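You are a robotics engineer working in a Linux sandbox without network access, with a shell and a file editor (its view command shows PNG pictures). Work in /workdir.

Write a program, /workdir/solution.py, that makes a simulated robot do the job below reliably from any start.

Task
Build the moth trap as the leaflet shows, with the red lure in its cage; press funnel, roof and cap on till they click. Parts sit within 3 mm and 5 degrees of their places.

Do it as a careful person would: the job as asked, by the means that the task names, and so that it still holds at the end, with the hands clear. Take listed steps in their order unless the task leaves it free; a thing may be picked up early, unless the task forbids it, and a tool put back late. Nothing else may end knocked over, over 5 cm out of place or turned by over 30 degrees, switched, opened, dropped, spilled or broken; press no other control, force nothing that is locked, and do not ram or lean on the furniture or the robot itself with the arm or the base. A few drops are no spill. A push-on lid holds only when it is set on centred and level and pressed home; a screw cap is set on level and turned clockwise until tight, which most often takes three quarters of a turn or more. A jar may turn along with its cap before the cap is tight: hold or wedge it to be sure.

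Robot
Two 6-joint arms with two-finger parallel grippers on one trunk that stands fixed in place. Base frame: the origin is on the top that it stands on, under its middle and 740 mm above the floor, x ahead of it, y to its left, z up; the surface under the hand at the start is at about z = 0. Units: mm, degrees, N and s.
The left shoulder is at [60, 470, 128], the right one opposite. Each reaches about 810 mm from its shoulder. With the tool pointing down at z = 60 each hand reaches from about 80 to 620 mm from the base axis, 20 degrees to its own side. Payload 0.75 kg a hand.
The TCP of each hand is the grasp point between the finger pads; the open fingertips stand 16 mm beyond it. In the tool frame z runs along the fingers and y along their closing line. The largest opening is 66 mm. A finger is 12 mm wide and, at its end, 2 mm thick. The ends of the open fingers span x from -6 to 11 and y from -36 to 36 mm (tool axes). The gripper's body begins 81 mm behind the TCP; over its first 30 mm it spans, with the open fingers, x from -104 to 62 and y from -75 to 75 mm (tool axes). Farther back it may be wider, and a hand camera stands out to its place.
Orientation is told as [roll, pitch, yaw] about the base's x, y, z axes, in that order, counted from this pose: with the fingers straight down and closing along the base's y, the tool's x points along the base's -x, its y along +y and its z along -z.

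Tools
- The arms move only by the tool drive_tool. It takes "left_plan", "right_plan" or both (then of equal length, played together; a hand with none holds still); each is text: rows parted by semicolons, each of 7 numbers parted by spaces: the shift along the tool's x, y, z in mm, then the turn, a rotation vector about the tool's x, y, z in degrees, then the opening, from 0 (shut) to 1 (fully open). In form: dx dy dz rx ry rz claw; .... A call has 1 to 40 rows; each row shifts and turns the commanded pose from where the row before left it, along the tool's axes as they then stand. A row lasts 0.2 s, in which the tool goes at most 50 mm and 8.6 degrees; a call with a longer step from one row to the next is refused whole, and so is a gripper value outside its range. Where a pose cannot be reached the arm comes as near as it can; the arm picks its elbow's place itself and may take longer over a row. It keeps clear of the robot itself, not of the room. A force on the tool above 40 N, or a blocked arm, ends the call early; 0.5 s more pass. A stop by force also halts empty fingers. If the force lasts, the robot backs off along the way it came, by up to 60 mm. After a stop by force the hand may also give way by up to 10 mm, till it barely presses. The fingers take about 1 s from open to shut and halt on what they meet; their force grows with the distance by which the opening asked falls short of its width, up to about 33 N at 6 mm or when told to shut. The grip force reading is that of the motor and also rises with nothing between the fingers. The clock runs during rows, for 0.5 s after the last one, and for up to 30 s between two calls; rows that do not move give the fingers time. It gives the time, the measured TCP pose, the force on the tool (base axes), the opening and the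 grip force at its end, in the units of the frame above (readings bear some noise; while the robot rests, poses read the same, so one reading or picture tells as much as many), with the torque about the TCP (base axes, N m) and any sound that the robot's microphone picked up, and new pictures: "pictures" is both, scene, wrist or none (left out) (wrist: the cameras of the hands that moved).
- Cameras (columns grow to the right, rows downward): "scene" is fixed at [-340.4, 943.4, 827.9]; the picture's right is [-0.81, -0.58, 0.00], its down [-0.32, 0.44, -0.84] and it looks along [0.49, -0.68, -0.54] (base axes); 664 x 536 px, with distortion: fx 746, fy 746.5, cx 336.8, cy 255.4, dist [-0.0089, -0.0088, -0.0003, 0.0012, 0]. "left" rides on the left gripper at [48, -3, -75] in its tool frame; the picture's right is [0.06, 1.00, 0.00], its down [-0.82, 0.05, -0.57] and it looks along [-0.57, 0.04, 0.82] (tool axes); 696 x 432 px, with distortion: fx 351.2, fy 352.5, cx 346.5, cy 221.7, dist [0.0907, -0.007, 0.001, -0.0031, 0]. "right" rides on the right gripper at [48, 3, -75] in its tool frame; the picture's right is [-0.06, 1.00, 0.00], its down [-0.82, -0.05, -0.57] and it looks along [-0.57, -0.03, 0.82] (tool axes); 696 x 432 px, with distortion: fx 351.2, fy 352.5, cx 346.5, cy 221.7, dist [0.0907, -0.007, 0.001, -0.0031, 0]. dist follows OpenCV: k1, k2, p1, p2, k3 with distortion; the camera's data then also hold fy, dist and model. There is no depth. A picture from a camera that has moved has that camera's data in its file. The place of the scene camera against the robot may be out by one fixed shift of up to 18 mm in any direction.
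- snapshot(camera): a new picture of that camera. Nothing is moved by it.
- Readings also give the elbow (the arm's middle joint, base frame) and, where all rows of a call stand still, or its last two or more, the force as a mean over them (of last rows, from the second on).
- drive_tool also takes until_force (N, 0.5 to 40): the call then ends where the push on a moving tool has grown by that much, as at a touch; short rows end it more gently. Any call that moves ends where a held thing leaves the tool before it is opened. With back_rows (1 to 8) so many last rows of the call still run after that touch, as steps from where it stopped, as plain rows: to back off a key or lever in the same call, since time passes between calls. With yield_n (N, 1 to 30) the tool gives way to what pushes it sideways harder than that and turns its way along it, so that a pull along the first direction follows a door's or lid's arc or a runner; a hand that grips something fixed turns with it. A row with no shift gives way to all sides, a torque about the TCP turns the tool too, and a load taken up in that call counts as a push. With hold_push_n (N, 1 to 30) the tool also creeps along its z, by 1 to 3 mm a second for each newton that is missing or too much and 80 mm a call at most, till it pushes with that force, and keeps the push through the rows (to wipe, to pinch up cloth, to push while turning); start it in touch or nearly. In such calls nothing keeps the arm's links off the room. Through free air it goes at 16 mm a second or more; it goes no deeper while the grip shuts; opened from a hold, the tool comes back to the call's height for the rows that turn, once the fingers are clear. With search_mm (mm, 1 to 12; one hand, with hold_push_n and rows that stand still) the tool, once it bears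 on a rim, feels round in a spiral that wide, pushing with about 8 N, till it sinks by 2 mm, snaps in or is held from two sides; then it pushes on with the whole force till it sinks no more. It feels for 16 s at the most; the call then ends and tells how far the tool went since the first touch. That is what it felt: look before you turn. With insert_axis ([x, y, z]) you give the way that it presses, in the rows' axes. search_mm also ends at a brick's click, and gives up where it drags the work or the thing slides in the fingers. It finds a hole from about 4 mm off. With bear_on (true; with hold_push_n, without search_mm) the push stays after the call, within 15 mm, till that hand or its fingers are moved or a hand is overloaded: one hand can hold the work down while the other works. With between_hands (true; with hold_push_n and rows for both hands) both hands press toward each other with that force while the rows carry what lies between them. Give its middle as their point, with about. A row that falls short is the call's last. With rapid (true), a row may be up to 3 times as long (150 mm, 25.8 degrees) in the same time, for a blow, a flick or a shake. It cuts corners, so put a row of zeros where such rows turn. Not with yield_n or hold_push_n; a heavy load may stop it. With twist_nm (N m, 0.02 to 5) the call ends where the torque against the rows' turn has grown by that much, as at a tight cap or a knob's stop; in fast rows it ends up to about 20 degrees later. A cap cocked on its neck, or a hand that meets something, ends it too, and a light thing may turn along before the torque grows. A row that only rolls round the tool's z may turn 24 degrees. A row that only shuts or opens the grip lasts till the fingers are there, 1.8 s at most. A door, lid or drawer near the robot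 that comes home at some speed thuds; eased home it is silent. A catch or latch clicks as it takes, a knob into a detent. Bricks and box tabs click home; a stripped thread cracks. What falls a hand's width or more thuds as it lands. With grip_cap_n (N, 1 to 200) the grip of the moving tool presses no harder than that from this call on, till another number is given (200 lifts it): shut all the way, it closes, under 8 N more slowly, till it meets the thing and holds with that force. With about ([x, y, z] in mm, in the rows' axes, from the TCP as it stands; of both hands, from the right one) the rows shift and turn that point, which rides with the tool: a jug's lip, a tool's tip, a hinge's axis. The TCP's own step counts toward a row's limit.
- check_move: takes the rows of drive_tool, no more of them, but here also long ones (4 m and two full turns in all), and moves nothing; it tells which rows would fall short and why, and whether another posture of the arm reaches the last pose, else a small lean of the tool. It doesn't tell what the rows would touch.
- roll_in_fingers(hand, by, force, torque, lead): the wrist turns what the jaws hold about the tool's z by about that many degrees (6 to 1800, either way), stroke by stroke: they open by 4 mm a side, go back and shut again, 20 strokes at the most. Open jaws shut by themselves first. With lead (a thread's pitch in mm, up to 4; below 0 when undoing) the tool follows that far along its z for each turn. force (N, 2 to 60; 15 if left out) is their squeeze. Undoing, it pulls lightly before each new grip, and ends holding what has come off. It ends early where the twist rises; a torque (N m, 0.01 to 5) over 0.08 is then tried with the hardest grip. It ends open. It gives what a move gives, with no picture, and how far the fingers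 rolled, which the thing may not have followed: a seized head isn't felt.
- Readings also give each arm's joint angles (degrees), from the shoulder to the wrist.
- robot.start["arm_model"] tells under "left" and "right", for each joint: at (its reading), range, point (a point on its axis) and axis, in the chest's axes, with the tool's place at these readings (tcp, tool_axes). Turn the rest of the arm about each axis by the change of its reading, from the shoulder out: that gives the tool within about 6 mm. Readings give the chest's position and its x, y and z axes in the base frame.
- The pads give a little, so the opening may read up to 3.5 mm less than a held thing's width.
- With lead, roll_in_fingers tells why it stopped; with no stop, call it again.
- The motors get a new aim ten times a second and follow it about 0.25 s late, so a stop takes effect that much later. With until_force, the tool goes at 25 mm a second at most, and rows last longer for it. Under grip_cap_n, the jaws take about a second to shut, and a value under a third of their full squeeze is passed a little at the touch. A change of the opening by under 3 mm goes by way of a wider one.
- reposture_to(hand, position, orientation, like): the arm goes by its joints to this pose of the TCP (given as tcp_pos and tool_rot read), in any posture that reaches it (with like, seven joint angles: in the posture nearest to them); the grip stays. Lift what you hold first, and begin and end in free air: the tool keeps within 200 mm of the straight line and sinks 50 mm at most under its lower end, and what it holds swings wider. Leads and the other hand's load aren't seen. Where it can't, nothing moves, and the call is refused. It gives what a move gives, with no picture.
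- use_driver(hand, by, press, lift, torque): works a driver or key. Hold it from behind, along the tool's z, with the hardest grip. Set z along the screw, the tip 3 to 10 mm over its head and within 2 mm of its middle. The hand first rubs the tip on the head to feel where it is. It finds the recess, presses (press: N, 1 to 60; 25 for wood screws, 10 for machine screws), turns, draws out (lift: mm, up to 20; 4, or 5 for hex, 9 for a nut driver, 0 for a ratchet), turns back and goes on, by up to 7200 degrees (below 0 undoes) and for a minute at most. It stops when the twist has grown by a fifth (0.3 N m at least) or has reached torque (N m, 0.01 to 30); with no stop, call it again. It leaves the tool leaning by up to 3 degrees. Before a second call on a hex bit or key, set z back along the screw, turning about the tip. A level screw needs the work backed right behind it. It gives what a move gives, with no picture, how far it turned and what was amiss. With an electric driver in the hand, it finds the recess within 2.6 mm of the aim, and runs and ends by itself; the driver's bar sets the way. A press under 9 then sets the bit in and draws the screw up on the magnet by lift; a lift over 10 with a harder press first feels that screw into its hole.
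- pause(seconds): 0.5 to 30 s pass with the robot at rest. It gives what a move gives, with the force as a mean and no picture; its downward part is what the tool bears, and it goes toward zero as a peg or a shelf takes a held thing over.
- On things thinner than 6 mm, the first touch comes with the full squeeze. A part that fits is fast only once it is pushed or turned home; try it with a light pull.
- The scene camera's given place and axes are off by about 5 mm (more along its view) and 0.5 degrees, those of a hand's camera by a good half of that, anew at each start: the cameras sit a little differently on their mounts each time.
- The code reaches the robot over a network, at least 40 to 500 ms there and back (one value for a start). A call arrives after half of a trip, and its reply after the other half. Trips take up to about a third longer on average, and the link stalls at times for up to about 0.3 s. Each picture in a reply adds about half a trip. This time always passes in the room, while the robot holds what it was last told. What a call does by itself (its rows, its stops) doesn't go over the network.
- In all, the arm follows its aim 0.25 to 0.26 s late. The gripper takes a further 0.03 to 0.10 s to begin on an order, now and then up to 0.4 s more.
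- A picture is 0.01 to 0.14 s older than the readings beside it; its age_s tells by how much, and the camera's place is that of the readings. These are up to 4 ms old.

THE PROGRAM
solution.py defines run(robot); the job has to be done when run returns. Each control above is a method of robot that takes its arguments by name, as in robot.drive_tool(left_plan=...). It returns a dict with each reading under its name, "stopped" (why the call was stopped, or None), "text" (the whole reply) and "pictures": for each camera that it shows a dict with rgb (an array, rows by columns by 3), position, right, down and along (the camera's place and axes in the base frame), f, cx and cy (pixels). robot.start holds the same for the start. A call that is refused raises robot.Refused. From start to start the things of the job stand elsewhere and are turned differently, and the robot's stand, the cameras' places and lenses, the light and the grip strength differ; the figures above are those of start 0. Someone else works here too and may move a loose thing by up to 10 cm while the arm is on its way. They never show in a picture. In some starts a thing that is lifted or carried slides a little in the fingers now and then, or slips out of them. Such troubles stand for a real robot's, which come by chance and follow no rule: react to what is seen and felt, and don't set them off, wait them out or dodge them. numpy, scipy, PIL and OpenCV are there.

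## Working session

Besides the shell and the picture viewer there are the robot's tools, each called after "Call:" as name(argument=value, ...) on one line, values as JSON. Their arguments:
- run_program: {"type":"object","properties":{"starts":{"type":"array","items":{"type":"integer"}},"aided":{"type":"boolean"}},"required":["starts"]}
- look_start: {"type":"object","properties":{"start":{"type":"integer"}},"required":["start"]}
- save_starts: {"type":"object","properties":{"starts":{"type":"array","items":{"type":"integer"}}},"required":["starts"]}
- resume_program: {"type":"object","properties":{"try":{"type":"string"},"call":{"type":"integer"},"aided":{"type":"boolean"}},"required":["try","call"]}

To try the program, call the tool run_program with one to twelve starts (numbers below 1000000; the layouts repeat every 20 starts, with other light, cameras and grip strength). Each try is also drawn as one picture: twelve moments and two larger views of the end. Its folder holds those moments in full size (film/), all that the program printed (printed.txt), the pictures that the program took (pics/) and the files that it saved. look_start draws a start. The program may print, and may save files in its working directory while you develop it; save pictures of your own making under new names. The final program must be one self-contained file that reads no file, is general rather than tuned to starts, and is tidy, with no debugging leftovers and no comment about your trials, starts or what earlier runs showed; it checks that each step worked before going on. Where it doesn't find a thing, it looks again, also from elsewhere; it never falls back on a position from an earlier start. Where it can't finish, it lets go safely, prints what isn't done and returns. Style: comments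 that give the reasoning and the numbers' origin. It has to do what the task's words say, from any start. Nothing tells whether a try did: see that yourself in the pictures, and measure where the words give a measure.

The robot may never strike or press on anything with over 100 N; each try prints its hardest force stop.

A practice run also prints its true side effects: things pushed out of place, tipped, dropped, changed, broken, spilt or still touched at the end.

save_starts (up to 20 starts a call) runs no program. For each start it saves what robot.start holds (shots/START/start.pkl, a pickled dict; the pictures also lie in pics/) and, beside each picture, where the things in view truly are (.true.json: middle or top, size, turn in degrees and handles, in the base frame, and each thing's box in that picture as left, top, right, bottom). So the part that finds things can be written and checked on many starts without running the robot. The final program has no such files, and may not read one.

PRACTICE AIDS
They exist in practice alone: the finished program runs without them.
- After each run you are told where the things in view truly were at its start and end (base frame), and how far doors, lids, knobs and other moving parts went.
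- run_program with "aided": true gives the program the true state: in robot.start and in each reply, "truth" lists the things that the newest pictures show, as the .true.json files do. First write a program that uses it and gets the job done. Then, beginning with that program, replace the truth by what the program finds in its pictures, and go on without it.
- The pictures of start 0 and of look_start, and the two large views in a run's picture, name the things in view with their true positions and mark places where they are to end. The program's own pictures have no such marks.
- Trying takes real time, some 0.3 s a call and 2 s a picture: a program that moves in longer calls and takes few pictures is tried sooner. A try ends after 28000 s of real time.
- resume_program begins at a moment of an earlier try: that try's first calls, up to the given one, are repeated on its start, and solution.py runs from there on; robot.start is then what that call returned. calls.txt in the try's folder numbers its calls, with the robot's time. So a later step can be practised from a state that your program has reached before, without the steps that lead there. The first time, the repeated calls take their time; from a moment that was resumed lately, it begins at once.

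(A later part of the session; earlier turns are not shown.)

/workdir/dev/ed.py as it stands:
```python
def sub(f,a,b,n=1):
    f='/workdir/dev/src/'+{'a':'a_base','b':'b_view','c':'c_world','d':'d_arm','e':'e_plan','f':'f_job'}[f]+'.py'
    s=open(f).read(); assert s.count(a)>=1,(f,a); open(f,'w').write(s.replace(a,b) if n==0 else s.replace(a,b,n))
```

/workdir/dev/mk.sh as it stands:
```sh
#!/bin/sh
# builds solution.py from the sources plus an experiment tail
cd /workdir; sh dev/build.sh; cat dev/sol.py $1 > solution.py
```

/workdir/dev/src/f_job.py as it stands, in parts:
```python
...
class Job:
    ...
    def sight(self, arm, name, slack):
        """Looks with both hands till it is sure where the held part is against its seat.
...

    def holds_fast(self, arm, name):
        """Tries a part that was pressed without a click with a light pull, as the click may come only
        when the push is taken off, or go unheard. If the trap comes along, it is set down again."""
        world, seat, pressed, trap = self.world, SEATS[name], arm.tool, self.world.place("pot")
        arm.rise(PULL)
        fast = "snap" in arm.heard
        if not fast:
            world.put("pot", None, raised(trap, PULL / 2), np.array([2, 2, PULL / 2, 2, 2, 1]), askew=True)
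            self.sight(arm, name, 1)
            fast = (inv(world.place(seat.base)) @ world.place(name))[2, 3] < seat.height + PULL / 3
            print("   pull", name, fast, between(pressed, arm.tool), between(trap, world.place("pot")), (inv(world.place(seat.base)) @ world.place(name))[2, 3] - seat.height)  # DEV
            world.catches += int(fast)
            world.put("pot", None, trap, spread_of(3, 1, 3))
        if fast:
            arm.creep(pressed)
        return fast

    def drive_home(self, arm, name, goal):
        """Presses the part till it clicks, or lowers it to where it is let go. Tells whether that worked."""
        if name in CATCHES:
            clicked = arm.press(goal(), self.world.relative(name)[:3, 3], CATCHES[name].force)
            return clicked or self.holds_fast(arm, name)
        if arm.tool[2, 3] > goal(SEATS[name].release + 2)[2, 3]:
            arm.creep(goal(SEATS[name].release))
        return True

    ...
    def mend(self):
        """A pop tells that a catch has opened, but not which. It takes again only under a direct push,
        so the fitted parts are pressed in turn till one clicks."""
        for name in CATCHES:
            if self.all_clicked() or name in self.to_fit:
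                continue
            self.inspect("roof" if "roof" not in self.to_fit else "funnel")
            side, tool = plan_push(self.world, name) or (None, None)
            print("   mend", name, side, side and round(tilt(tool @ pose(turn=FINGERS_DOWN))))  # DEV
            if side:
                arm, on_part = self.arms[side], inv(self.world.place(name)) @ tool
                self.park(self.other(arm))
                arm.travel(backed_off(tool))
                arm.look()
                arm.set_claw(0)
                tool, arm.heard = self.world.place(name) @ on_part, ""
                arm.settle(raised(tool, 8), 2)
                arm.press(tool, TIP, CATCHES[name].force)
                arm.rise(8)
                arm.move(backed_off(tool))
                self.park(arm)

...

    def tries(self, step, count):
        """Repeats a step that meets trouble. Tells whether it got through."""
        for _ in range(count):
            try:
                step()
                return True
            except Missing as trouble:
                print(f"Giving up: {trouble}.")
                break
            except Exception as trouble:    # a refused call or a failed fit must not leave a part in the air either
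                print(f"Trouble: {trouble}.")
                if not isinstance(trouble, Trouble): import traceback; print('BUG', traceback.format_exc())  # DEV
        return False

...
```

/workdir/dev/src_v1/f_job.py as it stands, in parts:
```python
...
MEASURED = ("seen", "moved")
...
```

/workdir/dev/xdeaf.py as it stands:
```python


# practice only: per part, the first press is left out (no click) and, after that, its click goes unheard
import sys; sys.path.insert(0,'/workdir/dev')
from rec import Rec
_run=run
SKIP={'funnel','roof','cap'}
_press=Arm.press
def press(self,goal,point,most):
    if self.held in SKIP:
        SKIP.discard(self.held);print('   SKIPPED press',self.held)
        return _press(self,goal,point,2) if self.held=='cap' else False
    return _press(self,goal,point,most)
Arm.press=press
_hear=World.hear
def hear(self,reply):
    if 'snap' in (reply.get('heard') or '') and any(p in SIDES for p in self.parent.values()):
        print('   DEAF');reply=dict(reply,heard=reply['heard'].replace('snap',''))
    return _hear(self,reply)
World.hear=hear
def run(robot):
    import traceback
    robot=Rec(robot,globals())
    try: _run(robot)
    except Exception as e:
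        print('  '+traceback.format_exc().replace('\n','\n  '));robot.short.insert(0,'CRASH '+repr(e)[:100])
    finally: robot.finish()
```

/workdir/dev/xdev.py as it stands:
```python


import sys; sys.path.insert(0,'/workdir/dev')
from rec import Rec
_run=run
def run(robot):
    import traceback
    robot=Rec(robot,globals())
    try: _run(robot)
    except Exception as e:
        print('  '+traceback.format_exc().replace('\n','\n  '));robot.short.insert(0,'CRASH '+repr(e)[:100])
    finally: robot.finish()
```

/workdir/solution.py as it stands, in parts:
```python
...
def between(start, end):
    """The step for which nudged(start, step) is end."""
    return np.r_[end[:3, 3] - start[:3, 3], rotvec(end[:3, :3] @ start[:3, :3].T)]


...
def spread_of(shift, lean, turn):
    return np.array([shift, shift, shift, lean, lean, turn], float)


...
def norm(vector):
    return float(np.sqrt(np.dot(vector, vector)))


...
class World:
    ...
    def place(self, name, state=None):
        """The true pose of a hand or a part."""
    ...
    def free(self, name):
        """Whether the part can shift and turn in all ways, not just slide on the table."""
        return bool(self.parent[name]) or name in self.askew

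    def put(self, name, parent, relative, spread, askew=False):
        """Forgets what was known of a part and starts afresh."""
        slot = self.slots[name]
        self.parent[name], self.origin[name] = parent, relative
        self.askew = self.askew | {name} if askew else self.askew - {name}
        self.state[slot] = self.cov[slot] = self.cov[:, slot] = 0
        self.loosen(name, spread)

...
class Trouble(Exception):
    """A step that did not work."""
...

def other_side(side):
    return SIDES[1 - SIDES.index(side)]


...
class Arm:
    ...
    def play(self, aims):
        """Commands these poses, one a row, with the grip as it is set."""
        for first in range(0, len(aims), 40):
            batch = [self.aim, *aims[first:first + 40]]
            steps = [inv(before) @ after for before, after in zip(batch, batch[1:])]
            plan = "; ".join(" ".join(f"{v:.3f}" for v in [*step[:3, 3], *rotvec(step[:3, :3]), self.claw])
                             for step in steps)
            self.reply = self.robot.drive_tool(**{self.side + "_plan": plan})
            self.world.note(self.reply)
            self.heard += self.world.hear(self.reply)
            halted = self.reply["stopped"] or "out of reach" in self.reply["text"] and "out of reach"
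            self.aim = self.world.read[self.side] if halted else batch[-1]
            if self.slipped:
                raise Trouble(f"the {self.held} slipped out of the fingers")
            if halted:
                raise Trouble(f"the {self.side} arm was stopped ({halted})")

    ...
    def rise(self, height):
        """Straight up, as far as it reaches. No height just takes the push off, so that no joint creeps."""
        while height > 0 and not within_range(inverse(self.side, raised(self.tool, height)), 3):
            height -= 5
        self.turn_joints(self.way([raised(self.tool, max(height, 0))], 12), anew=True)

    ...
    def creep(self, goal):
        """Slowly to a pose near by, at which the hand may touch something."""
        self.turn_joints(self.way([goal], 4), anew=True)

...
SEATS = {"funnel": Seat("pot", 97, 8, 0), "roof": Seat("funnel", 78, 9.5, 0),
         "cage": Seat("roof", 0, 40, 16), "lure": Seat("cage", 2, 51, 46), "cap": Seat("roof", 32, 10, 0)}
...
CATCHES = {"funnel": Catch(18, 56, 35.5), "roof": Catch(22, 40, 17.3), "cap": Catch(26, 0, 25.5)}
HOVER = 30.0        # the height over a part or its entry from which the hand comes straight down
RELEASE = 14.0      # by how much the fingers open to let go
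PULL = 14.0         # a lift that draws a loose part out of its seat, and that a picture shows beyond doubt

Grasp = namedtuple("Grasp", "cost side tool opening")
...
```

```bash
cd /workdir/dev; python - <<'EOF'
from ed import sub
import re
sub('e', """PULL = 14.0         # a lift that draws a loose part out of its seat, and that a picture shows beyond doubt
""", "")
s=open('src/f_job.py').read()
a=s.index("    def holds_fast("); b=s.index("    def drive_home(")
s=s[:a]+'''    def holds_fast(self, arm, name):
        """Pulls at a part that was pressed without a click, which may come only as the push is taken off,
        or go unheard. If the trap doesn't stay where it stands, the part is fast; it is set down again."""
        world, pressed, trap = self.world, arm.tool, self.world.place("pot")
        arm.rise(0)
        if "snap" in arm.heard:
            return True
        arm.rise(SEATS[name].entry + HOVER)
        if "snap" not in arm.heard:
            if self.sight(arm, name, 1.5) and norm(between(trap, world.place("pot"))[:3]) < 15:
                print("   pull", name, False, between(trap, world.place("pot")))  # DEV
                return False
            world.catches += 1
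        print("   pull", name, True, between(trap, world.place("pot")), world.lost)  # DEV
        world.put("pot", None, trap, spread_of(5, 1, 5))
        world.lost.discard("pot")
        arm.creep(pressed)
        return True

'''+s[b:]
open('src/f_job.py','w').write(s)
sub('d', '''def other_side(side):''', '''class Knock(Trouble):
    """A hand that met something where the way was thought to be free."""


def other_side(side):''')
sub('d', '''                raise Trouble(f"the {self.side} arm was stopped ({halted})")''', '''                raise (Knock if "force" in halted else Trouble)(f"the {self.side} arm was stopped ({halted})")''')
sub('f', '''    def tries(self, step, count):
        """Repeats a step that meets trouble. Tells whether it got through."""
        for _ in range(count):
''', '''    def tries(self, step, count):
        """Repeats a step that meets trouble. Tells whether it got through."""
        while count > 0:
''')
sub('f', '''                print(f"Trouble: {trouble}.")
''', '''                print(f"Trouble: {trouble}.")
                count -= 3 if isinstance(trouble, Knock) else 1     # knocking again and again would do harm
''')
EOF
cd /workdir; sh dev/mk.sh dev/xdeaf.py; python -m py_compile solution.py
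```

```text
(no output)
```

Call:
run_program(starts=[105,108,110,111,112,113], aided=true)

```text
start 105: the program ran to its end; ended at 672 s after 385 calls; force stops 0; side effects: none; picture: runs/062_start105/film.png
truly, at the start (base frame, mm): trap pot middle [194.0, 127.0, 53.0], turned 70.0 degrees; lure cage middle [432.0, -29.0, 27.0], turned -79.0 degrees; moth lure middle [314.0, 143.0, 11.0], turned 113.0 degrees; trap funnel middle [258.0, 355.0, 44.0], turned 166.0 degrees; trap roof middle [321.0, -245.0, 20.0], turned 94.0 degrees; trap cap middle [73.0, -84.0, 13.0], turned 130.0 degrees; trap leaflet middle [513.0, 324.0, 133.0], turned -96.0 degrees
truly, at the end (base frame, mm): trap pot middle [270.0, -6.0, 53.0], turned 85.0 degrees; trap funnel middle [270.0, -6.0, 141.0], turned 132.0 degrees; trap roof middle [270.0, -6.0, 195.0], turned 132.0 degrees; trap cap middle [270.0, -6.0, 220.0], turned 82.0 degrees; trap leaflet middle [513.0, 324.0, 133.0], turned -96.0 degrees
[c73] The funnel did not go in.
[c172] The roof did not go in.
[c331] The cap did not go in.
[c385] The trap is built.

start 108: the program ran to its end; ended at 888 s after 486 calls; force stops 0; side effects: none; picture: runs/062_start108/film.png
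truly, at the start (base frame, mm): trap pot middle [157.0, 47.0, 53.0], turned 106.0 degrees; lure cage middle [111.0, -193.0, 27.0], turned 136.0 degrees; moth lure middle [386.0, 93.0, 11.0], turned -18.0 degrees; trap funnel middle [219.0, 245.0, 44.0], turned -69.0 degrees; trap roof middle [303.0, -225.0, 20.0], turned -103.0 degrees; trap cap middle [286.0, 22.0, 13.0], turned 99.0 degrees; trap leaflet middle [546.0, 188.0, 133.0], turned -86.0 degrees
truly, at the end (base frame, mm): trap pot middle [155.0, 49.0, 53.0], turned 105.0 degrees; trap funnel middle [155.0, 49.0, 141.0], turned -109.0 degrees; trap roof middle [155.0, 49.0, 195.0], turned -109.0 degrees; trap cap middle [155.0, 49.0, 220.0], turned 73.0 degrees
[c43] The funnel did not go in.
[c131] The roof did not go in.
[c279] The cap did not go in.
[c312] ! c312 t584 None pop right [147.1, 63.2, 266.6] 40.4
[c314] The cap did not go in.

start 110: the program ran to its end; ended at 725 s after 429 calls; force stops 0; side effects: none; picture: runs/062_start110/film.png
truly, at the start (base frame, mm): trap pot middle [193.0, 132.0, 53.0], turned 84.0 degrees; lure cage middle [143.0, 7.0, 27.0], turned -148.0 degrees; moth lure middle [151.0, 232.0, 11.0], turned 0.0 degrees; trap funnel middle [3.0, 261.0, 44.0], turned -100.0 degrees; trap roof middle [125.0, -169.0, 20.0], turned -124.0 degrees; trap cap middle [316.0, 92.0, 13.0], turned -30.0 degrees; trap leaflet middle [453.0, 400.0, 133.0], turned -88.0 degrees
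truly, at the end (base frame, mm): trap pot middle [403.0, -56.0, 53.0], turned 69.0 degrees; trap funnel middle [403.0, -56.0, 141.0], turned 9.0 degrees; trap roof middle [403.0, -56.0, 195.0], turned -171.0 degrees; trap cap middle [403.0, -56.0, 220.0], turned -6.0 degrees; trap leaflet middle [453.0, 400.0, 133.0], turned -88.0 degrees
[c77] The funnel did not go in.
[c165] The roof did not go in.
[c199] ! c199 t364 None pop right [397.3, -57.9, 214.0] 40.7
[c384] The cap did not go in.
[c429] The trap is built.

start 111: the program ran to its end; ended at 722 s after 377 calls; force stops 0; side effects: none; picture: runs/062_start111/film.png
truly, at the start (base frame, mm): trap pot middle [204.0, 45.0, 53.0], turned 180.0 degrees; lure cage middle [287.0, -85.0, 27.0], turned -91.0 degrees; moth lure middle [162.0, 188.0, 11.0], turned -169.0 degrees; trap funnel middle [175.0, 284.0, 44.0], turned 85.0 degrees; trap roof middle [161.0, -214.0, 20.0], turned -166.0 degrees; trap cap middle [403.0, 11.0, 13.0], turned -79.0 degrees; trap leaflet middle [551.0, 287.0, 133.0], turned -93.0 degrees
truly, at the end (base frame, mm): trap pot middle [202.0, 46.0, 53.0], turned 179.0 degrees; trap funnel middle [202.0, 46.0, 141.0], turned 89.0 degrees; trap roof middle [202.0, 46.0, 195.0], turned 179.0 degrees; trap cap middle [202.0, 46.0, 220.0], turned -72.0 degrees; trap leaflet middle [551.0, 287.0, 133.0], turned -93.0 degrees
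[c58] The funnel did not go in.
[c148] The roof did not go in.
[c222] Trouble: the cage slipped out of the fingers.
[c336] The cap did not go in.
[c377] The trap is built.

start 112: the program ran to its end; ended at 723 s after 326 calls; force stops 4, the hardest at 50 N; side effects: none; picture: runs/062_start112/film.png
truly, at the start (base frame, mm): trap pot middle [368.0, 396.0, 53.0], turned -60.0 degrees; lure cage middle [265.0, 201.0, 27.0], turned 148.0 degrees; moth lure middle [275.0, -13.0, 11.0], turned 49.0 degrees; trap funnel middle [81.0, 248.0, 44.0], turned 109.0 degrees; trap roof middle [484.0, -55.0, 20.0], turned 123.0 degrees; trap cap middle [180.0, 106.0, 13.0], turned 174.0 degrees; trap leaflet middle [600.0, 392.0, 133.0], turned -91.0 degrees
truly, at the end (base frame, mm): trap pot middle [167.0, -19.0, 53.0], turned -123.0 degrees; lure cage middle [265.0, 201.0, 27.0], turned 148.0 degrees; moth lure middle [275.0, -13.0, 11.0], turned 49.0 degrees; trap funnel middle [349.0, -206.0, 44.0], turned 123.0 degrees; trap roof middle [349.0, -206.0, 98.0], turned 123.0 degrees; trap cap middle [180.0, 106.0, 13.0], turned 174.0 degrees
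[c75] The funnel did not go in.
[c143] Trouble: the roof slipped out of the fingers.
[c184] The roof did not go in.
[c221] ! c221 t465 None pop right [170.7, -31.0, 208.4] 41.2
[c240] The roof did not go in.

start 113: the program ran to its end; ended at 664 s after 377 calls; force stops 0; side effects: none; picture: runs/062_start113/film.png
truly, at the start (base frame, mm): trap pot middle [318.0, -2.0, 53.0], turned 59.0 degrees; lure cage middle [133.0, 53.0, 27.0], turned -137.0 degrees; moth lure middle [109.0, -44.0, 11.0], turned 82.0 degrees; trap funnel middle [-53.0, 182.0, 44.0], turned 8.0 degrees; trap roof middle [39.0, -181.0, 20.0], turned -118.0 degrees; trap cap middle [226.0, -242.0, 13.0], turned 33.0 degrees; trap leaflet middle [329.0, 379.0, 133.0], turned -93.0 degrees
truly, at the end (base frame, mm): trap pot middle [319.0, -4.0, 53.0], turned 58.0 degrees; trap funnel middle [319.0, -4.0, 141.0], turned 45.0 degrees; trap roof middle [319.0, -4.0, 195.0], turned -135.0 degrees; trap cap middle [319.0, -4.0, 220.0], turned 36.0 degrees; trap leaflet middle [329.0, 379.0, 133.0], turned -93.0 degrees
[c31] Trouble: the funnel slipped out of the fingers.
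[c76] The funnel did not go in.
[c170] The roof did not go in.
[c198] ! c198 t359 None pop right [319.2, -1.2, 215.8] 40.7
[c331] The cap did not go in.
```

```bash
cd /workdir; for d in runs/062*; do echo $d; grep -E "pull|DEAF|SKIP|None pop|Trouble|BUG|mend" $d/log.txt | cut -c1-130 | head -24; done
```

```text
runs/062_start105
   SKIPPED press funnel
   pull funnel False [ 2.7 -1.3  0.  -0.  -0.  -0.4]
   DEAF
   pull funnel True [ 0.1  0.  -0.  -0.  -0.  -0. ] {'pot'}
   SKIPPED press roof
   pull roof False [-0.  -0.1  0.  -0.   0.   0. ]
   DEAF
   pull roof True [ 0.1 -0.1  0.   0.  -0.  -0. ] {'pot'}
   SKIPPED press cap
   pull cap False [-0.2  0.2 -0.  -0.  -0.  -0. ]
   DEAF
   pull cap True [-0.  0. -0.  0. -0.  0.] {'pot'}
runs/062_start108
   SKIPPED press funnel
   pull funnel False [-0.1 -0.7  0.  -0.  -0.   0.4]
   DEAF
   pull funnel True [ 24.8 -52.2   0.    0.   -0.   -9.9] set()
   SKIPPED press roof
   pull roof False [-0.   1.   0.  -0.  -0.  -0.5]
   DEAF
   pull roof True [-0.1  0.1  0.   0.   0.  -0. ] {'pot'}
   SKIPPED press cap
   pull cap False [ 0.4 -0.1 -0.   0.   0.   0.2]
   DEAF
! c312 t584 None pop right [147.1, 63.2, 266.6] 40.4
   pull cap False [-0.5 -1.2  0.   0.   0.   0.7]
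Trouble: the cap can't be brought to its seat as it is held.
   mend funnel left 70
   mend roof right 20
! c358 t672 None pop right [141.4, 25.8, 210.9] 0.2
   DEAF
   pull cap True [ 0.  0. -0.  0. -0.  0.] {'pot'}
   mend funnel left 70
   mend roof right 20
! c448 t826 None pop right [142.2, 24.3, 210.7] 0.0
   mend cap right 20
runs/062_start110
   SKIPPED press funnel
   pull funnel False [ 0.3  0.1  0.  -0.   0.   0.1]
   DEAF
   pull funnel True [-0.3  0.1  0.  -0.  -0.  -0. ] {'pot'}
   SKIPPED press roof
   pull roof False [ 0.4  0.5  0.  -0.   0.   0.2]
   DEAF
! c199 t364 None pop right [397.3, -57.9, 214.0] 40.7
   pull roof True [-0.1  0.1  0.  -0.   0.  -0. ] {'pot'}
   mend funnel left 70
   SKIPPED press cap
   pull cap False [ 0.1 -0.  -0.  -0.  -0.  -0. ]
   DEAF
   pull cap True [-0.  0. -0.  0. -0.  0.] {'pot'}
runs/062_start111
   SKIPPED press funnel
   pull funnel False [-0.1 -1.7 -0.   0.   0.   0.2]
   DEAF
   pull funnel True [ 0.1  0.1  0.  -0.  -0.   0. ] {'pot'}
   SKIPPED press roof
   pull roof False [-0.1  0.3  0.  -0.   0.  -0.1]
   DEAF
   pull roof True [ 0. -0. -0. -0.  0. -0.] {'pot'}
Trouble: the cage slipped out of the fingers.
   SKIPPED press cap
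   pull cap False [ 0.2  0.3 -0.  -0.  -0.   0. ]
   DEAF
   pull cap True [ 0.  0. -0.  0.  0.  0.] {'pot'}
runs/062_start112
   SKIPPED press funnel
   pull funnel False [ 0.9 -0.2  0.   0.  -0.  -0.1]
   DEAF
   pull funnel True [ 0.1 -0.  -0.   0.  -0.  -0. ] {'pot'}
Trouble: the roof slipped out of the fingers.
   SKIPPED press roof
   pull roof False [ 0.1 -0.4  0.   0.  -0.  -0.1]
   DEAF
! c221 t465 None pop right [170.7, -31.0, 208.4] 41.2
   pull roof False [ 0.9  1.4  0.   0.  -0.   0. ]
   pull roof False [ 0.2  1.5  0.  -0.  -0.   0. ]
Trouble: the roof does not go into its seat.
Trouble: the right arm was stopped (stopped in row 27 (right hand): the force on the tool passed its limit at 45 N (the readings a
Trouble: the right arm was stopped (stopped in row 4 (right hand): the force on the tool passed its limit at 45 N (the readings ar
Trouble: the right arm was stopped (stopped in row 8 (right hand): the force on the tool passed its limit at 50 N (the readings ar
Trouble: the right arm was stopped (stopped in row 10 (right hand): the force on the tool passed its limit at 46 N (the readings a
runs/062_start113
Trouble: the funnel slipped out of the fingers.
   SKIPPED press funnel
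   pull funnel False [-0.3  1.3  0.   0.   0.  -0.5]
   DEAF
   pull funnel True [ 23.2 -18.5   0.    0.   -0.   -0. ] set()
   SKIPPED press roof
   pull roof False [-0.3 -0.8  0.  -0.   0.   0.4]
   DEAF
! c198 t359 None pop right [319.2, -1.2, 215.8] 40.7
   pull roof True [ 0. -0.  0.  0.  0. -0.] {'pot'}
   mend funnel right 70
   SKIPPED press cap
   pull cap False [-0.3 -0.6  0.  -0.  -0.  -0. ]
   DEAF
   pull cap True [-0.  0.  0.  0. -0.  0.] {'pot'}
```

```bash
cd /workdir/dev; python - <<'EOF'
from ed import sub
s=open('src/f_job.py').read()
a=s.index("    def holds_fast("); b=s.index("    def drive_home(")
s=s[:a]+'''    def holds_fast(self, arm, name):
        """Pulls at a part that was pressed without a click, which may come only as the push is taken off,
        or go unheard. If what it sits on doesn't stay behind, the part is fast; it is set down again."""
        world, seat, pressed, trap = self.world, SEATS[name], arm.tool, self.world.place("pot")
        arm.rise(0)
        if "snap" in arm.heard:
            return True
        arm.rise(seat.entry + HOVER)
        if "snap" not in arm.heard:
            if (self.sight(arm, name, 1.5) and norm(between(trap, world.place("pot"))[:3]) < 15
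                    and any(hand.view.verdicts.get(seat.base) in MEASURED for hand in self.arms.values())):
                print("   pull", name, False, between(trap, world.place("pot")))  # DEV
                return False
            world.catches += 1
        print("   pull", name, True, between(trap, world.place("pot")), world.lost)  # DEV
        world.put("pot", None, trap, spread_of(5, 1, 5))
        world.lost.discard("pot")
        arm.creep(pressed)
        return True

'''+s[b:]
open('src/f_job.py','w').write(s)
sub('f', '''        so the fitted parts are pressed in turn till one clicks."""
        for name in CATCHES:
''', '''        so the fitted parts are pressed in turn till one clicks."""
        for name in (*CATCHES, "funnel"):   # a push on the others may in turn open the weakest
''')
EOF
cd /workdir; sh dev/mk.sh dev/xdeaf.py; python -m py_compile solution.py; awk '/c312/,0' runs/062_start108/log.txt | grep -E "snap|pop|mend|Not done|built" | grep -v "press" | cut -c1-120; grep -B12 "c312 t584" runs/062_start108/log.txt | cut -c1-120;  grep -B12 "c221 t465" runs/062_start112/log.txt | cut -c1-120
```

```text
! c312 t584 None pop right [147.1, 63.2, 266.6] 40.4
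   mend funnel left 70
   mend roof right 20
! c358 t672 None pop right [141.4, 25.8, 210.9] 0.2
  ! c402 t740 None snap right [149.6, 67.0, 230.6] 40.0
   mend funnel left 70
  ! c429 t789 None snap left [149.7, 113.3, 146.6] 0.0
   mend roof right 20
! c448 t826 None pop right [142.2, 24.3, 210.7] 0.0
   mend cap right 20
Not done: a catch has opened and does not take again.
  ! c301 t572 None snap right [146.8, 64.4, 234.9] 40.4
   DEAF
   press 7 [-0.3  0.   0.5 -0.4  0.1  0.1] [-0.5, -3.7, 11.0] 
   press 8 [-0.3  0.   0.5 -0.4  0.2  0.2] [-0.4, -2.0, 12.1] 
   press 9 [-0.3  0.1  0.4 -0.5  0.2  0.3] [-0.9, -4.5, 13.4] 
   press 10 [-0.3  0.1  0.4 -0.5  0.2  0.3] [-1.4, -2.2, 16.5] 
   press 11 [-0.5 -0.2  0.1 -0.6  0.2  0.3] [0.4, -1.1, 16.7] 
   press 12 [-0.3 -0.  -0.4 -0.5  0.2  0.3] [-0.8, -0.5, 20.7] 
   press 13 [-0.5  0.1 -0.9 -0.6  0.3  0.3] [-0.2, 0.3, 19.6] 
   press 14 [-0.3 -0.5 -2.4 -0.9  0.2 -0. ] [0.0, 1.5, 21.0] 
   press 15 [-0.4 -0.7 -6.  -1.4  0.4  0.1] [-0.7, 1.2, 23.2] 
   press 16 [-0.3 -0.7 -6.  -1.4  0.5  0.3] [-0.9, -0.3, 24.4] 
! c312 t584 None pop right [147.1, 63.2, 266.6] 40.4
  ! c211 t452 None snap right [170.3, -31.9, 208.9] 41.2
   DEAF
   press 3 [-0.1 -0.4  0.1  0.5 -0.2 -0.2] [0.6, 5.6, 4.1] 
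   press 4 [ 0.3 -1.   0.   0.3 -0.2 -0.1] [0.0, 2.2, 2.6] 
   press 5 [-0.1 -2.2 -0.4 -0.  -0.2 -0.2] [-0.9, -2.1, 0.2] 
   press 6 [ 0.  -2.1 -0.5 -0.  -0.2 -0.2] [-0.4, -1.7, 3.6] 
   press 7 [ 0.1 -1.9 -0.6 -0.1 -0.2 -0.2] [-0.6, -2.9, 5.8] 
   press 8 [ 0.3 -1.4 -0.3 -0.3 -0.2 -0.2] [-0.7, -5.8, 7.9] 
   press 9 [ 0.3 -0.9 -0.3 -0.3 -0.3 -0.2] [-1.3, -5.9, 10.6] 
   press 10 [ 0.3  0.2 -0.  -0.5 -0.2 -0.2] [-0.1, -6.5, 10.9] 
   press 11 [ 0.4  0.4 -0.1 -0.4 -0.3 -0.2] [-1.2, -3.1, 16.3] 
   press 12 [ 0.4  0.5 -0.1 -0.4 -0.3 -0.2] [-0.7, -4.8, 14.4] 
! c221 t465 None pop right [170.7, -31.0, 208.4] 41.2
```

Call:
run_program(starts=[112,114,115,116,117,118], aided=true)

```text
start 112: the program ran to its end; ended at 779 s after 376 calls; force stops 0; side effects: none; picture: runs/063_start112/film.png
truly, at the start (base frame, mm): trap pot middle [368.0, 396.0, 53.0], turned -60.0 degrees; lure cage middle [265.0, 201.0, 27.0], turned 148.0 degrees; moth lure middle [275.0, -13.0, 11.0], turned 49.0 degrees; trap funnel middle [81.0, 248.0, 44.0], turned 109.0 degrees; trap roof middle [484.0, -55.0, 20.0], turned 123.0 degrees; trap cap middle [180.0, 106.0, 13.0], turned 174.0 degrees; trap leaflet middle [600.0, 392.0, 133.0], turned -91.0 degrees
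truly, at the end (base frame, mm): trap pot middle [167.0, -124.0, 53.0], turned -126.0 degrees; trap funnel middle [167.0, -124.0, 141.0], turned 125.0 degrees; trap roof middle [167.0, -124.0, 195.0], turned 124.0 degrees; trap cap middle [167.0, -124.0, 220.0], turned -157.0 degrees
[c89] The funnel did not go in.
[c187] The roof did not go in.
[c332] The cap did not go in.
[c376] The trap is built.

start 114: the program ran to its end; ended at 730 s after 357 calls; force stops 0; side effects: none; picture: runs/063_start114/film.png
truly, at the start (base frame, mm): trap pot middle [213.0, -8.0, 53.0], turned -167.0 degrees; lure cage middle [207.0, 105.0, 27.0], turned -20.0 degrees; moth lure middle [430.0, 189.0, 11.0], turned -90.0 degrees; trap funnel middle [254.0, 293.0, 44.0], turned -69.0 degrees; trap roof middle [412.0, -234.0, 20.0], turned 135.0 degrees; trap cap middle [392.0, -77.0, 13.0], turned 143.0 degrees; trap leaflet middle [559.0, 378.0, 133.0], turned -87.0 degrees
truly, at the end (base frame, mm): trap pot middle [209.0, -6.0, 53.0], turned -167.0 degrees; trap funnel middle [209.0, -6.0, 141.0], turned -100.0 degrees; trap roof middle [209.0, -6.0, 195.0], turned 170.0 degrees; trap cap middle [209.0, -6.0, 220.0], turned 150.0 degrees; trap leaflet middle [559.0, 378.0, 133.0], turned -87.0 degrees
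[c53] The funnel did not go in.
[c141] The roof did not go in.
[c308] The cap did not go in.
[c357] The trap is built.

start 115: the program ran to its end; ended at 742 s after 362 calls; force stops 0; side effects: none; picture: runs/063_start115/film.png
truly, at the start (base frame, mm): trap pot middle [190.0, 52.0, 53.0], turned 102.0 degrees; lure cage middle [376.0, 24.0, 27.0], turned 104.0 degrees; trap funnel middle [334.0, 350.0, 44.0], turned 50.0 degrees; trap roof middle [239.0, -159.0, 20.0], turned -127.0 degrees; trap cap middle [412.0, 92.0, 13.0], turned 134.0 degrees; trap leaflet middle [560.0, 327.0, 133.0], turned -89.0 degrees
truly, at the end (base frame, mm): trap pot middle [193.0, 50.0, 53.0], turned 102.0 degrees; trap funnel middle [193.0, 50.0, 141.0], turned -7.0 degrees; trap roof middle [193.0, 50.0, 195.0], turned -97.0 degrees; trap cap middle [193.0, 50.0, 220.0], turned 116.0 degrees; trap leaflet middle [560.0, 327.0, 133.0], turned -89.0 degrees
[c54] The funnel did not go in.
[c142] The roof did not go in.
[c311] The cap did not go in.
[c362] The trap is built.

start 116: the program ran to its end; ended at 728 s after 358 calls; force stops 0; side effects: none; picture: runs/063_start116/film.png
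truly, at the start (base frame, mm): trap pot middle [408.0, 75.0, 53.0], turned -97.0 degrees; lure cage middle [226.0, 118.0, 27.0], turned -87.0 degrees; moth lure middle [263.0, 52.0, 11.0], turned 91.0 degrees; trap funnel middle [300.0, 385.0, 44.0], turned 143.0 degrees; trap roof middle [302.0, -245.0, 20.0], turned -55.0 degrees; trap cap middle [472.0, -143.0, 13.0], turned -73.0 degrees; trap leaflet middle [650.0, 322.0, 133.0], turned -87.0 degrees
truly, at the end (base frame, mm): trap pot middle [186.0, -63.0, 53.0], turned -141.0 degrees; trap funnel middle [186.0, -63.0, 141.0], turned 77.0 degrees; trap roof middle [186.0, -63.0, 195.0], turned -13.0 degrees; trap cap middle [186.0, -63.0, 220.0], turned -35.0 degrees
[c74] The funnel did not go in.
[c157] The roof did not go in.
[c309] The cap did not go in.
[c358] The trap is built.

start 117: the program ran to its end; ended at 1157 s after 614 calls; force stops 0; side effects: none; picture: runs/063_start117/film.png
truly, at the start (base frame, mm): trap pot middle [149.0, 60.0, 53.0], turned -176.0 degrees; lure cage middle [271.0, -23.0, 27.0], turned 166.0 degrees; moth lure middle [255.0, 254.0, 11.0], turned 103.0 degrees; trap funnel middle [139.0, 253.0, 44.0], turned 116.0 degrees; trap roof middle [41.0, -272.0, 20.0], turned -138.0 degrees; trap cap middle [241.0, -94.0, 13.0], turned 70.0 degrees; trap leaflet middle [395.0, 308.0, 133.0], turned -94.0 degrees
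truly, at the end (base frame, mm): trap pot middle [153.0, 60.0, 53.0], turned -176.0 degrees; lure cage middle [153.0, 60.0, 202.0], turned 124.0 degrees; moth lure middle [155.0, 59.0, 190.0], turned 70.0 degrees; trap funnel middle [153.0, 60.0, 141.0], turned 119.0 degrees; trap roof middle [153.0, 60.0, 195.0], turned -61.0 degrees; trap cap middle [153.0, 60.0, 220.0], turned 85.0 degrees; trap leaflet middle [395.0, 308.0, 133.0], turned -94.0 degrees
[c53] The funnel did not go in.
[c144] The roof did not go in.
[c181] ! c181 t359 None pop right [160.9, 55.8, 209.8] 40.9
[c315] The cap did not go in.
[c356] ! c356 t691 None pop right [162.3, 59.0, 265.8] 40.4

start 118: the program ran to its end; ended at 595 s after 364 calls; force stops 0; side effects: none; picture: runs/063_start118/film.png
truly, at the start (base frame, mm): trap pot middle [286.0, 30.0, 53.0], turned 7.0 degrees; lure cage middle [96.0, 273.0, 27.0], turned -82.0 degrees; moth lure middle [126.0, 348.0, 11.0], turned 72.0 degrees; trap funnel middle [308.0, 298.0, 44.0], turned -150.0 degrees; trap roof middle [260.0, -232.0, 20.0], turned -40.0 degrees; trap cap middle [227.0, 158.0, 13.0], turned 31.0 degrees; trap leaflet middle [553.0, 322.0, 133.0], turned -91.0 degrees
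truly, at the end (base frame, mm): trap pot middle [283.0, 27.0, 53.0], turned 8.0 degrees; trap funnel middle [283.0, 27.0, 141.0], turned -166.0 degrees; trap roof middle [283.0, 27.0, 195.0], turned 14.0 degrees; trap cap middle [283.0, 27.0, 220.0], turned 46.0 degrees; trap leaflet middle [553.0, 322.0, 133.0], turned -91.0 degrees
[c59] The funnel did not go in.
[c159] The roof did not go in.
[c314] The cap did not go in.
[c364] The trap is built.
```

```bash
cd /workdir; for d in runs/063*; do echo $d; grep -E "pull|None pop|Trouble|BUG|mend|Not done|built" $d/log.txt | cut -c1-100 | head -24; done
```

```text
runs/063_start112
   pull funnel False [ 0.2  0.8  0.  -0.  -0.  -0.1]
   pull funnel True [ 0.   0.1  0.   0.  -0.  -0. ] {'pot'}
   pull roof False [-0.3 -0.3  0.   0.   0.  -0.5]
   pull roof True [ 29.5 -27.4   0.    0.    0.   -2.5] set()
   pull cap False [ 0.   0.1 -0.  -0.  -0.  -0.2]
   pull cap True [ 27.  -26.6   0.1   0.    0.   -0. ] set()
The trap is built.
runs/063_start114
   pull funnel False [-0.  -0.   0.  -0.  -0.  -0.4]
   pull funnel True [ 24.7 -54.8   0.   -0.    0.   -9. ] set()
   pull roof False [ 0.5  1.5  0.  -0.   0.   0. ]
   pull roof True [ 30.  -56.1   0.    0.    0.   -0.1] set()
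   pull cap False [ 0.1 -0.4  0.   0.   0.  -0. ]
   pull cap True [-0.  0. -0.  0. -0.  0.] {'pot'}
The trap is built.
runs/063_start115
   pull funnel False [ 1.  -0.6  0.  -0.  -0.   1.8]
   pull funnel True [ 0.  -0.1  0.  -0.   0.  -0. ] {'pot'}
   pull roof False [ 0.6  0.8  0.  -0.  -0.   0.7]
   pull roof True [ 0.1 -0.   0.  -0.   0.  -0. ] {'pot'}
   pull cap False [-0.   0.5  0.  -0.  -0.  -0. ]
   pull cap True [-0. -0. -0.  0.  0.  0.] {'pot'}
The trap is built.
runs/063_start116
   pull funnel False [ 1.3 -1.5  0.   0.  -0.  -0. ]
   pull funnel True [ 13.5 -64.9  -0.   -0.   -0.   61.5] set()
   pull roof False [ 0.3 -0.3  0.  -0.   0.   0.2]
   pull roof True [ 0.1  0.   0.  -0.   0.  -0. ] {'pot'}
   pull cap False [ 0.1 -0.1 -0.  -0.   0.  -0. ]
   pull cap True [-0.  0. -0.  0.  0.  0.] {'pot'}
The trap is built.
runs/063_start117
   pull funnel False [ 0.8  0.4  0.  -0.   0.   0.1]
   pull funnel True [ 0.   0.1 -0.   0.  -0.  -0. ] {'pot'}
   pull roof False [ 0.   0.7  0.  -0.  -0.   0.2]
! c181 t359 None pop right [160.9, 55.8, 209.8] 40.9
   pull roof True [52.4 52.8  0.  -0.  -0.  -7.4] set()
   mend funnel right 70
   pull cap False [-0.6  0.3  0.   0.  -0.  -0.2]
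! c356 t691 None pop right [162.3, 59.0, 265.8] 40.4
   pull cap False [-0.1 -1.8  0.   0.  -0.   0.3]
! c399 t758 None pop right [162.3, 56.6, 223.8] 40.4
   pull cap False [-0.2 -0.6  0.   0.  -0.   0.5]
Trouble: the cap does not go into its seat.
   mend funnel left 70
   mend roof right 20
! c454 t865 None pop right [154.4, 16.3, 206.9] 0.1
   mend funnel left 70
   pull cap True [ 0.  0. -0. -0.  0.  0.] {'pot'}
   mend funnel left 70
   mend roof right 20
! c567 t1066 None pop right [155.1, 17.6, 207.1] 0.0
   mend cap right 20
   mend funnel left 70
Not done: a catch has opened and does not take again.
runs/063_start118
   pull funnel False [ 0.7  0.1  0.  -0.  -0.   0. ]
   pull funnel True [ 0.1 -0.1  0.   0.  -0.  -0. ] {'pot'}
   pull roof False [-0.3 -1.6  0.  -0.   0.  -0.1]
   pull roof True [23.9 29.   0.   0.   0.   1.4] set()
   pull cap False [ 0.  -0.5  0.   0.  -0.   0. ]
   pull cap True [-0.  0. -0. -0.  0. -0.] {'pot'}
The trap is built.
```

```bash
cd /workdir/dev; python - <<'EOF'
from ed import sub
sub('f', '''        arm.rise(seat.entry + HOVER)
        if "snap" not in arm.heard:
''', '''        catches = world.catches
        arm.rise(seat.entry + HOVER)
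        if "snap" not in arm.heard:
''')
sub('f', '''                return False
            world.catches += 1
''', '''                world.catches = catches     # if anything popped, it was this part
                return False
            world.catches += 1
''')
EOF
cd /workdir; sh dev/mk.sh dev/xdev.py; python -m py_compile solution.py; sed -n '/def holds_fast/,/def insert/p' dev/src/f_job.py
```

```text
    def holds_fast(self, arm, name):
        """Pulls at a part that was pressed without a click, which may come only as the push is taken off,
        or go unheard. If what it sits on doesn't stay behind, the part is fast; it is set down again."""
        world, seat, pressed, trap = self.world, SEATS[name], arm.tool, self.world.place("pot")
        arm.rise(0)
        if "snap" in arm.heard:
            return True
        catches = world.catches
        arm.rise(seat.entry + HOVER)
        if "snap" not in arm.heard:
            if (self.sight(arm, name, 1.5) and norm(between(trap, world.place("pot"))[:3]) < 15
                    and any(hand.view.verdicts.get(seat.base) in MEASURED for hand in self.arms.values())):
                print("   pull", name, False, between(trap, world.place("pot")))  # DEV
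                world.catches = catches     # if anything popped, it was this part
                return False
            world.catches += 1
        print("   pull", name, True, between(trap, world.place("pot")), world.lost)  # DEV
        world.put("pot", None, trap, spread_of(5, 1, 5))
        world.lost.discard("pot")
        arm.creep(pressed)
        return True

    def drive_home(self, arm, name, goal):
        """Presses the part till it clicks, or lowers it to where it is let go. Tells whether that worked."""
        if name in CATCHES:
            clicked = arm.press(goal(), self.world.relative(name)[:3, 3], CATCHES[name].force)
            return clicked or self.holds_fast(arm, name)
        if arm.tool[2, 3] > goal(SEATS[name].release + 2)[2, 3]:
            arm.creep(goal(SEATS[name].release))
        return True

    def insert(self, arm, name):
```

Call:
run_program(starts=[119,120,121,122,123,124,125,126,127,128,129,130], aided=true)

```text
start 119: the program ran to its end; ended at 490 s after 244 calls; force stops 0; side effects: none; picture: runs/064_start119/film.png
truly, at the start (base frame, mm): trap pot middle [327.0, 105.0, 53.0], turned -1.0 degrees; lure cage middle [267.0, -13.0, 27.0], turned -159.0 degrees; moth lure middle [283.0, -61.0, 11.0], turned 58.0 degrees; trap funnel middle [342.0, 357.0, 44.0], turned 48.0 degrees; trap roof middle [500.0, -311.0, 20.0], turned -85.0 degrees; trap cap middle [183.0, -119.0, 13.0], turned -76.0 degrees; trap leaflet middle [600.0, 301.0, 133.0], turned -94.0 degrees
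truly, at the end (base frame, mm): trap pot middle [330.0, 109.0, 53.0], turned 0.0 degrees; trap funnel middle [330.0, 109.0, 141.0], turned 9.0 degrees; trap roof middle [330.0, 109.0, 195.0], turned -81.0 degrees; trap cap middle [330.0, 109.0, 220.0], turned -54.0 degrees
[c244] The trap is built.

start 120: the program ran to its end; ended at 388 s after 218 calls; force stops 0; side effects: none; picture: runs/064_start120/film.png
truly, at the start (base frame, mm): trap pot middle [210.0, 71.0, 53.0], turned -122.0 degrees; lure cage middle [157.0, 288.0, 27.0], turned 98.0 degrees; moth lure middle [345.0, 164.0, 11.0], turned 8.0 degrees; trap funnel middle [290.0, 325.0, 44.0], turned 136.0 degrees; trap roof middle [273.0, -186.0, 20.0], turned 178.0 degrees; trap cap middle [348.0, 66.0, 13.0], turned -53.0 degrees; trap leaflet middle [559.0, 236.0, 133.0], turned -89.0 degrees
truly, at the end (base frame, mm): trap pot middle [158.0, -20.0, 53.0], turned -137.0 degrees; trap funnel middle [158.0, -20.0, 141.0], turned 76.0 degrees; trap roof middle [158.0, -20.0, 195.0], turned 166.0 degrees; trap cap middle [158.0, -20.0, 220.0], turned -71.0 degrees
[c218] The trap is built.

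start 121: the program ran to its end; ended at 438 s after 256 calls; force stops 0; side effects: none; picture: runs/064_start121/film.png
truly, at the start (base frame, mm): trap pot middle [518.0, -6.0, 53.0], turned -81.0 degrees; lure cage middle [225.0, 157.0, 27.0], turned -89.0 degrees; moth lure middle [323.0, 185.0, 11.0], turned -119.0 degrees; trap funnel middle [272.0, 343.0, 44.0], turned -162.0 degrees; trap roof middle [306.0, -197.0, 20.0], turned 3.0 degrees; trap cap middle [389.0, 133.0, 13.0], turned -95.0 degrees; trap leaflet middle [618.0, 420.0, 133.0], turned -90.0 degrees
truly, at the end (base frame, mm): trap pot middle [201.0, -1.0, 53.0], turned -114.0 degrees; trap funnel middle [201.0, -1.0, 141.0], turned 164.0 degrees; trap roof middle [201.0, -1.0, 195.0], turned -16.0 degrees; trap cap middle [201.0, -1.0, 220.0], turned -134.0 degrees
[c256] The trap is built.

start 122: the program ran to its end; ended at 454 s after 222 calls; force stops 0; side effects: none; picture: runs/064_start122/film.png
truly, at the start (base frame, mm): trap pot middle [421.0, 92.0, 53.0], turned 33.0 degrees; lure cage middle [413.0, -73.0, 27.0], turned -41.0 degrees; moth lure middle [296.0, 67.0, 11.0], turned 29.0 degrees; trap funnel middle [327.0, 373.0, 44.0], turned 115.0 degrees; trap roof middle [199.0, -170.0, 20.0], turned -24.0 degrees; trap cap middle [232.0, 114.0, 13.0], turned 112.0 degrees; trap leaflet middle [633.0, 366.0, 133.0], turned -92.0 degrees
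truly, at the end (base frame, mm): trap pot middle [424.0, 88.0, 53.0], turned 32.0 degrees; trap funnel middle [424.0, 88.0, 141.0], turned 92.0 degrees; trap roof middle [424.0, 88.0, 195.0], turned 2.0 degrees; trap cap middle [424.0, 88.0, 220.0], turned 128.0 degrees
[c222] The trap is built.

start 123: the program ran to its end; ended at 433 s after 208 calls; force stops 0; side effects: none; picture: runs/064_start123/film.png
truly, at the start (base frame, mm): trap pot middle [103.0, 143.0, 53.0], turned -11.0 degrees; lure cage middle [377.0, 104.0, 27.0], turned 26.0 degrees; moth lure middle [351.0, -56.0, 11.0], turned -100.0 degrees; trap funnel middle [323.0, 358.0, 44.0], turned -77.0 degrees; trap roof middle [393.0, -280.0, 20.0], turned 132.0 degrees; trap cap middle [278.0, 2.0, 13.0], turned -3.0 degrees
truly, at the end (base frame, mm): trap pot middle [103.0, 144.0, 53.0], turned -12.0 degrees; trap funnel middle [103.0, 144.0, 141.0], turned -137.0 degrees; trap roof middle [103.0, 144.0, 195.0], turned -137.0 degrees; trap cap middle [103.0, 144.0, 220.0], turned -22.0 degrees
[c208] The trap is built.

start 124: the program ran to its end; ended at 439 s after 209 calls; force stops 0; side effects: none; picture: runs/064_start124/film.png
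truly, at the start (base frame, mm): trap pot middle [159.0, 134.0, 53.0], turned 8.0 degrees; lure cage middle [221.0, -49.0, 27.0], turned -54.0 degrees; moth lure middle [376.0, 37.0, 11.0], turned -32.0 degrees; trap funnel middle [237.0, 340.0, 44.0], turned 120.0 degrees; trap roof middle [310.0, -203.0, 20.0], turned 144.0 degrees; trap cap middle [309.0, 172.0, 13.0], turned -166.0 degrees; trap leaflet middle [551.0, 349.0, 133.0], turned -88.0 degrees
truly, at the end (base frame, mm): trap pot middle [158.0, 135.0, 53.0], turned 8.0 degrees; trap funnel middle [158.0, 135.0, 141.0], turned 77.0 degrees; trap roof middle [158.0, 135.0, 195.0], turned 167.0 degrees; trap cap middle [158.0, 135.0, 220.0], turned 119.0 degrees; trap leaflet middle [551.0, 349.0, 133.0], turned -88.0 degrees
[c209] The trap is built.

start 125: the program ran to its end; ended at 428 s after 234 calls; force stops 0; side effects: none; picture: runs/064_start125/film.png
truly, at the start (base frame, mm): trap pot middle [194.0, 127.0, 53.0], turned 70.0 degrees; lure cage middle [432.0, -29.0, 27.0], turned -79.0 degrees; moth lure middle [314.0, 143.0, 11.0], turned 113.0 degrees; trap funnel middle [259.0, 355.0, 44.0], turned 166.0 degrees; trap roof middle [321.0, -245.0, 20.0], turned 94.0 degrees; trap cap middle [73.0, -84.0, 13.0], turned 130.0 degrees; trap leaflet middle [513.0, 324.0, 133.0], turned -96.0 degrees
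truly, at the end (base frame, mm): trap pot middle [256.0, -1.0, 53.0], turned 69.0 degrees; trap funnel middle [256.0, -1.0, 141.0], turned 125.0 degrees; trap roof middle [256.0, -1.0, 195.0], turned 125.0 degrees; trap cap middle [256.0, -1.0, 220.0], turned 81.0 degrees; trap leaflet middle [513.0, 324.0, 133.0], turned -96.0 degrees
[c151] Trouble: the lure slipped out of the fingers.
[c234] The trap is built.

start 126: the program ran to its end; ended at 441 s after 260 calls; force stops 0; side effects: none; picture: runs/064_start126/film.png
truly, at the start (base frame, mm): trap pot middle [349.0, 143.0, 53.0], turned -110.0 degrees; lure cage middle [198.0, 143.0, 27.0], turned 45.0 degrees; moth lure middle [16.0, 117.0, 11.0], turned 51.0 degrees; trap funnel middle [272.0, 391.0, 44.0], turned 127.0 degrees; trap roof middle [259.0, -247.0, 20.0], turned -27.0 degrees; trap cap middle [205.0, -32.0, 13.0], turned -6.0 degrees; trap leaflet middle [567.0, 374.0, 133.0], turned -90.0 degrees
truly, at the end (base frame, mm): trap pot middle [350.0, 145.0, 53.0], turned -111.0 degrees; trap funnel middle [350.0, 145.0, 141.0], turned 96.0 degrees; trap roof middle [350.0, 145.0, 195.0], turned 6.0 degrees; trap cap middle [350.0, 145.0, 220.0], turned 22.0 degrees
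[c260] The trap is built.

start 127: the program ran to its end; ended at 409 s after 257 calls; force stops 0; side effects: none; picture: runs/064_start127/film.png
truly, at the start (base frame, mm): trap pot middle [345.0, 126.0, 53.0], turned 100.0 degrees; lure cage middle [281.0, -82.0, 27.0], turned -41.0 degrees; moth lure middle [173.0, 120.0, 11.0], turned -80.0 degrees; trap funnel middle [376.0, 349.0, 44.0], turned -114.0 degrees; trap roof middle [428.0, -105.0, 20.0], turned -129.0 degrees; trap cap middle [490.0, 113.0, 13.0], turned 178.0 degrees; trap leaflet middle [624.0, 420.0, 133.0], turned -88.0 degrees
truly, at the end (base frame, mm): trap pot middle [307.0, 62.0, 53.0], turned 82.0 degrees; trap funnel middle [307.0, 62.0, 141.0], turned -152.0 degrees; trap roof middle [307.0, 62.0, 195.0], turned -152.0 degrees; trap cap middle [307.0, 62.0, 220.0], turned 174.0 degrees
[c257] The trap is built.

start 128: the program ran to its end; ended at 369 s after 208 calls; force stops 0; side effects: none; picture: runs/064_start128/film.png
truly, at the start (base frame, mm): trap pot middle [157.0, 47.0, 53.0], turned 106.0 degrees; lure cage middle [111.0, -193.0, 27.0], turned 136.0 degrees; moth lure middle [386.0, 93.0, 11.0], turned -18.0 degrees; trap funnel middle [219.0, 245.0, 44.0], turned -69.0 degrees; trap roof middle [303.0, -225.0, 20.0], turned -103.0 degrees; trap cap middle [286.0, 22.0, 13.0], turned 99.0 degrees; trap leaflet middle [546.0, 188.0, 133.0], turned -86.0 degrees
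truly, at the end (base frame, mm): trap pot middle [158.0, 47.0, 53.0], turned 106.0 degrees; trap funnel middle [158.0, 47.0, 141.0], turned -120.0 degrees; trap roof middle [158.0, 47.0, 195.0], turned -30.0 degrees; trap cap middle [158.0, 47.0, 220.0], turned 23.0 degrees
[c208] The trap is built.

start 129: the program ran to its end; ended at 443 s after 250 calls; force stops 0; side effects: none; picture: runs/064_start129/film.png
truly, at the start (base frame, mm): trap pot middle [405.0, 82.0, 53.0], turned -109.0 degrees; lure cage middle [175.0, -187.0, 27.0], turned 36.0 degrees; moth lure middle [272.0, 33.0, 11.0], turned -96.0 degrees; trap funnel middle [297.0, 339.0, 44.0], turned 2.0 degrees; trap roof middle [466.0, -220.0, 20.0], turned -77.0 degrees; trap cap middle [379.0, -47.0, 13.0], turned 101.0 degrees; trap leaflet middle [609.0, 316.0, 133.0], turned -88.0 degrees
truly, at the end (base frame, mm): trap pot middle [178.0, -4.0, 53.0], turned -124.0 degrees; trap funnel middle [178.0, -4.0, 141.0], turned -44.0 degrees; trap roof middle [178.0, -4.0, 195.0], turned -44.0 degrees; trap cap middle [178.0, -4.0, 220.0], turned 130.0 degrees
[c92] Trouble: the roof slipped out of the fingers.
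[c250] The trap is built.

start 130: the program ran to its end; ended at 495 s after 288 calls; force stops 0; side effects: none; picture: runs/064_start130/film.png
truly, at the start (base frame, mm): trap pot middle [193.0, 132.0, 53.0], turned 84.0 degrees; lure cage middle [143.0, 7.0, 27.0], turned -148.0 degrees; moth lure middle [151.0, 232.0, 11.0], turned 0.0 degrees; trap funnel middle [3.0, 261.0, 44.0], turned -100.0 degrees; trap roof middle [125.0, -169.0, 20.0], turned -124.0 degrees; trap cap middle [316.0, 92.0, 13.0], turned -30.0 degrees; trap leaflet middle [453.0, 400.0, 133.0], turned -88.0 degrees
truly, at the end (base frame, mm): trap pot middle [397.0, -62.0, 53.0], turned 56.0 degrees; trap funnel middle [397.0, -62.0, 141.0], turned 10.0 degrees; trap roof middle [397.0, -62.0, 195.0], turned -170.0 degrees; trap cap middle [397.0, -62.0, 220.0], turned -7.0 degrees; trap leaflet middle [453.0, 400.0, 133.0], turned -88.0 degrees
[c83] The funnel did not go in.
[c118] Trouble: the roof slipped out of the fingers.
[c288] The trap is built.
```

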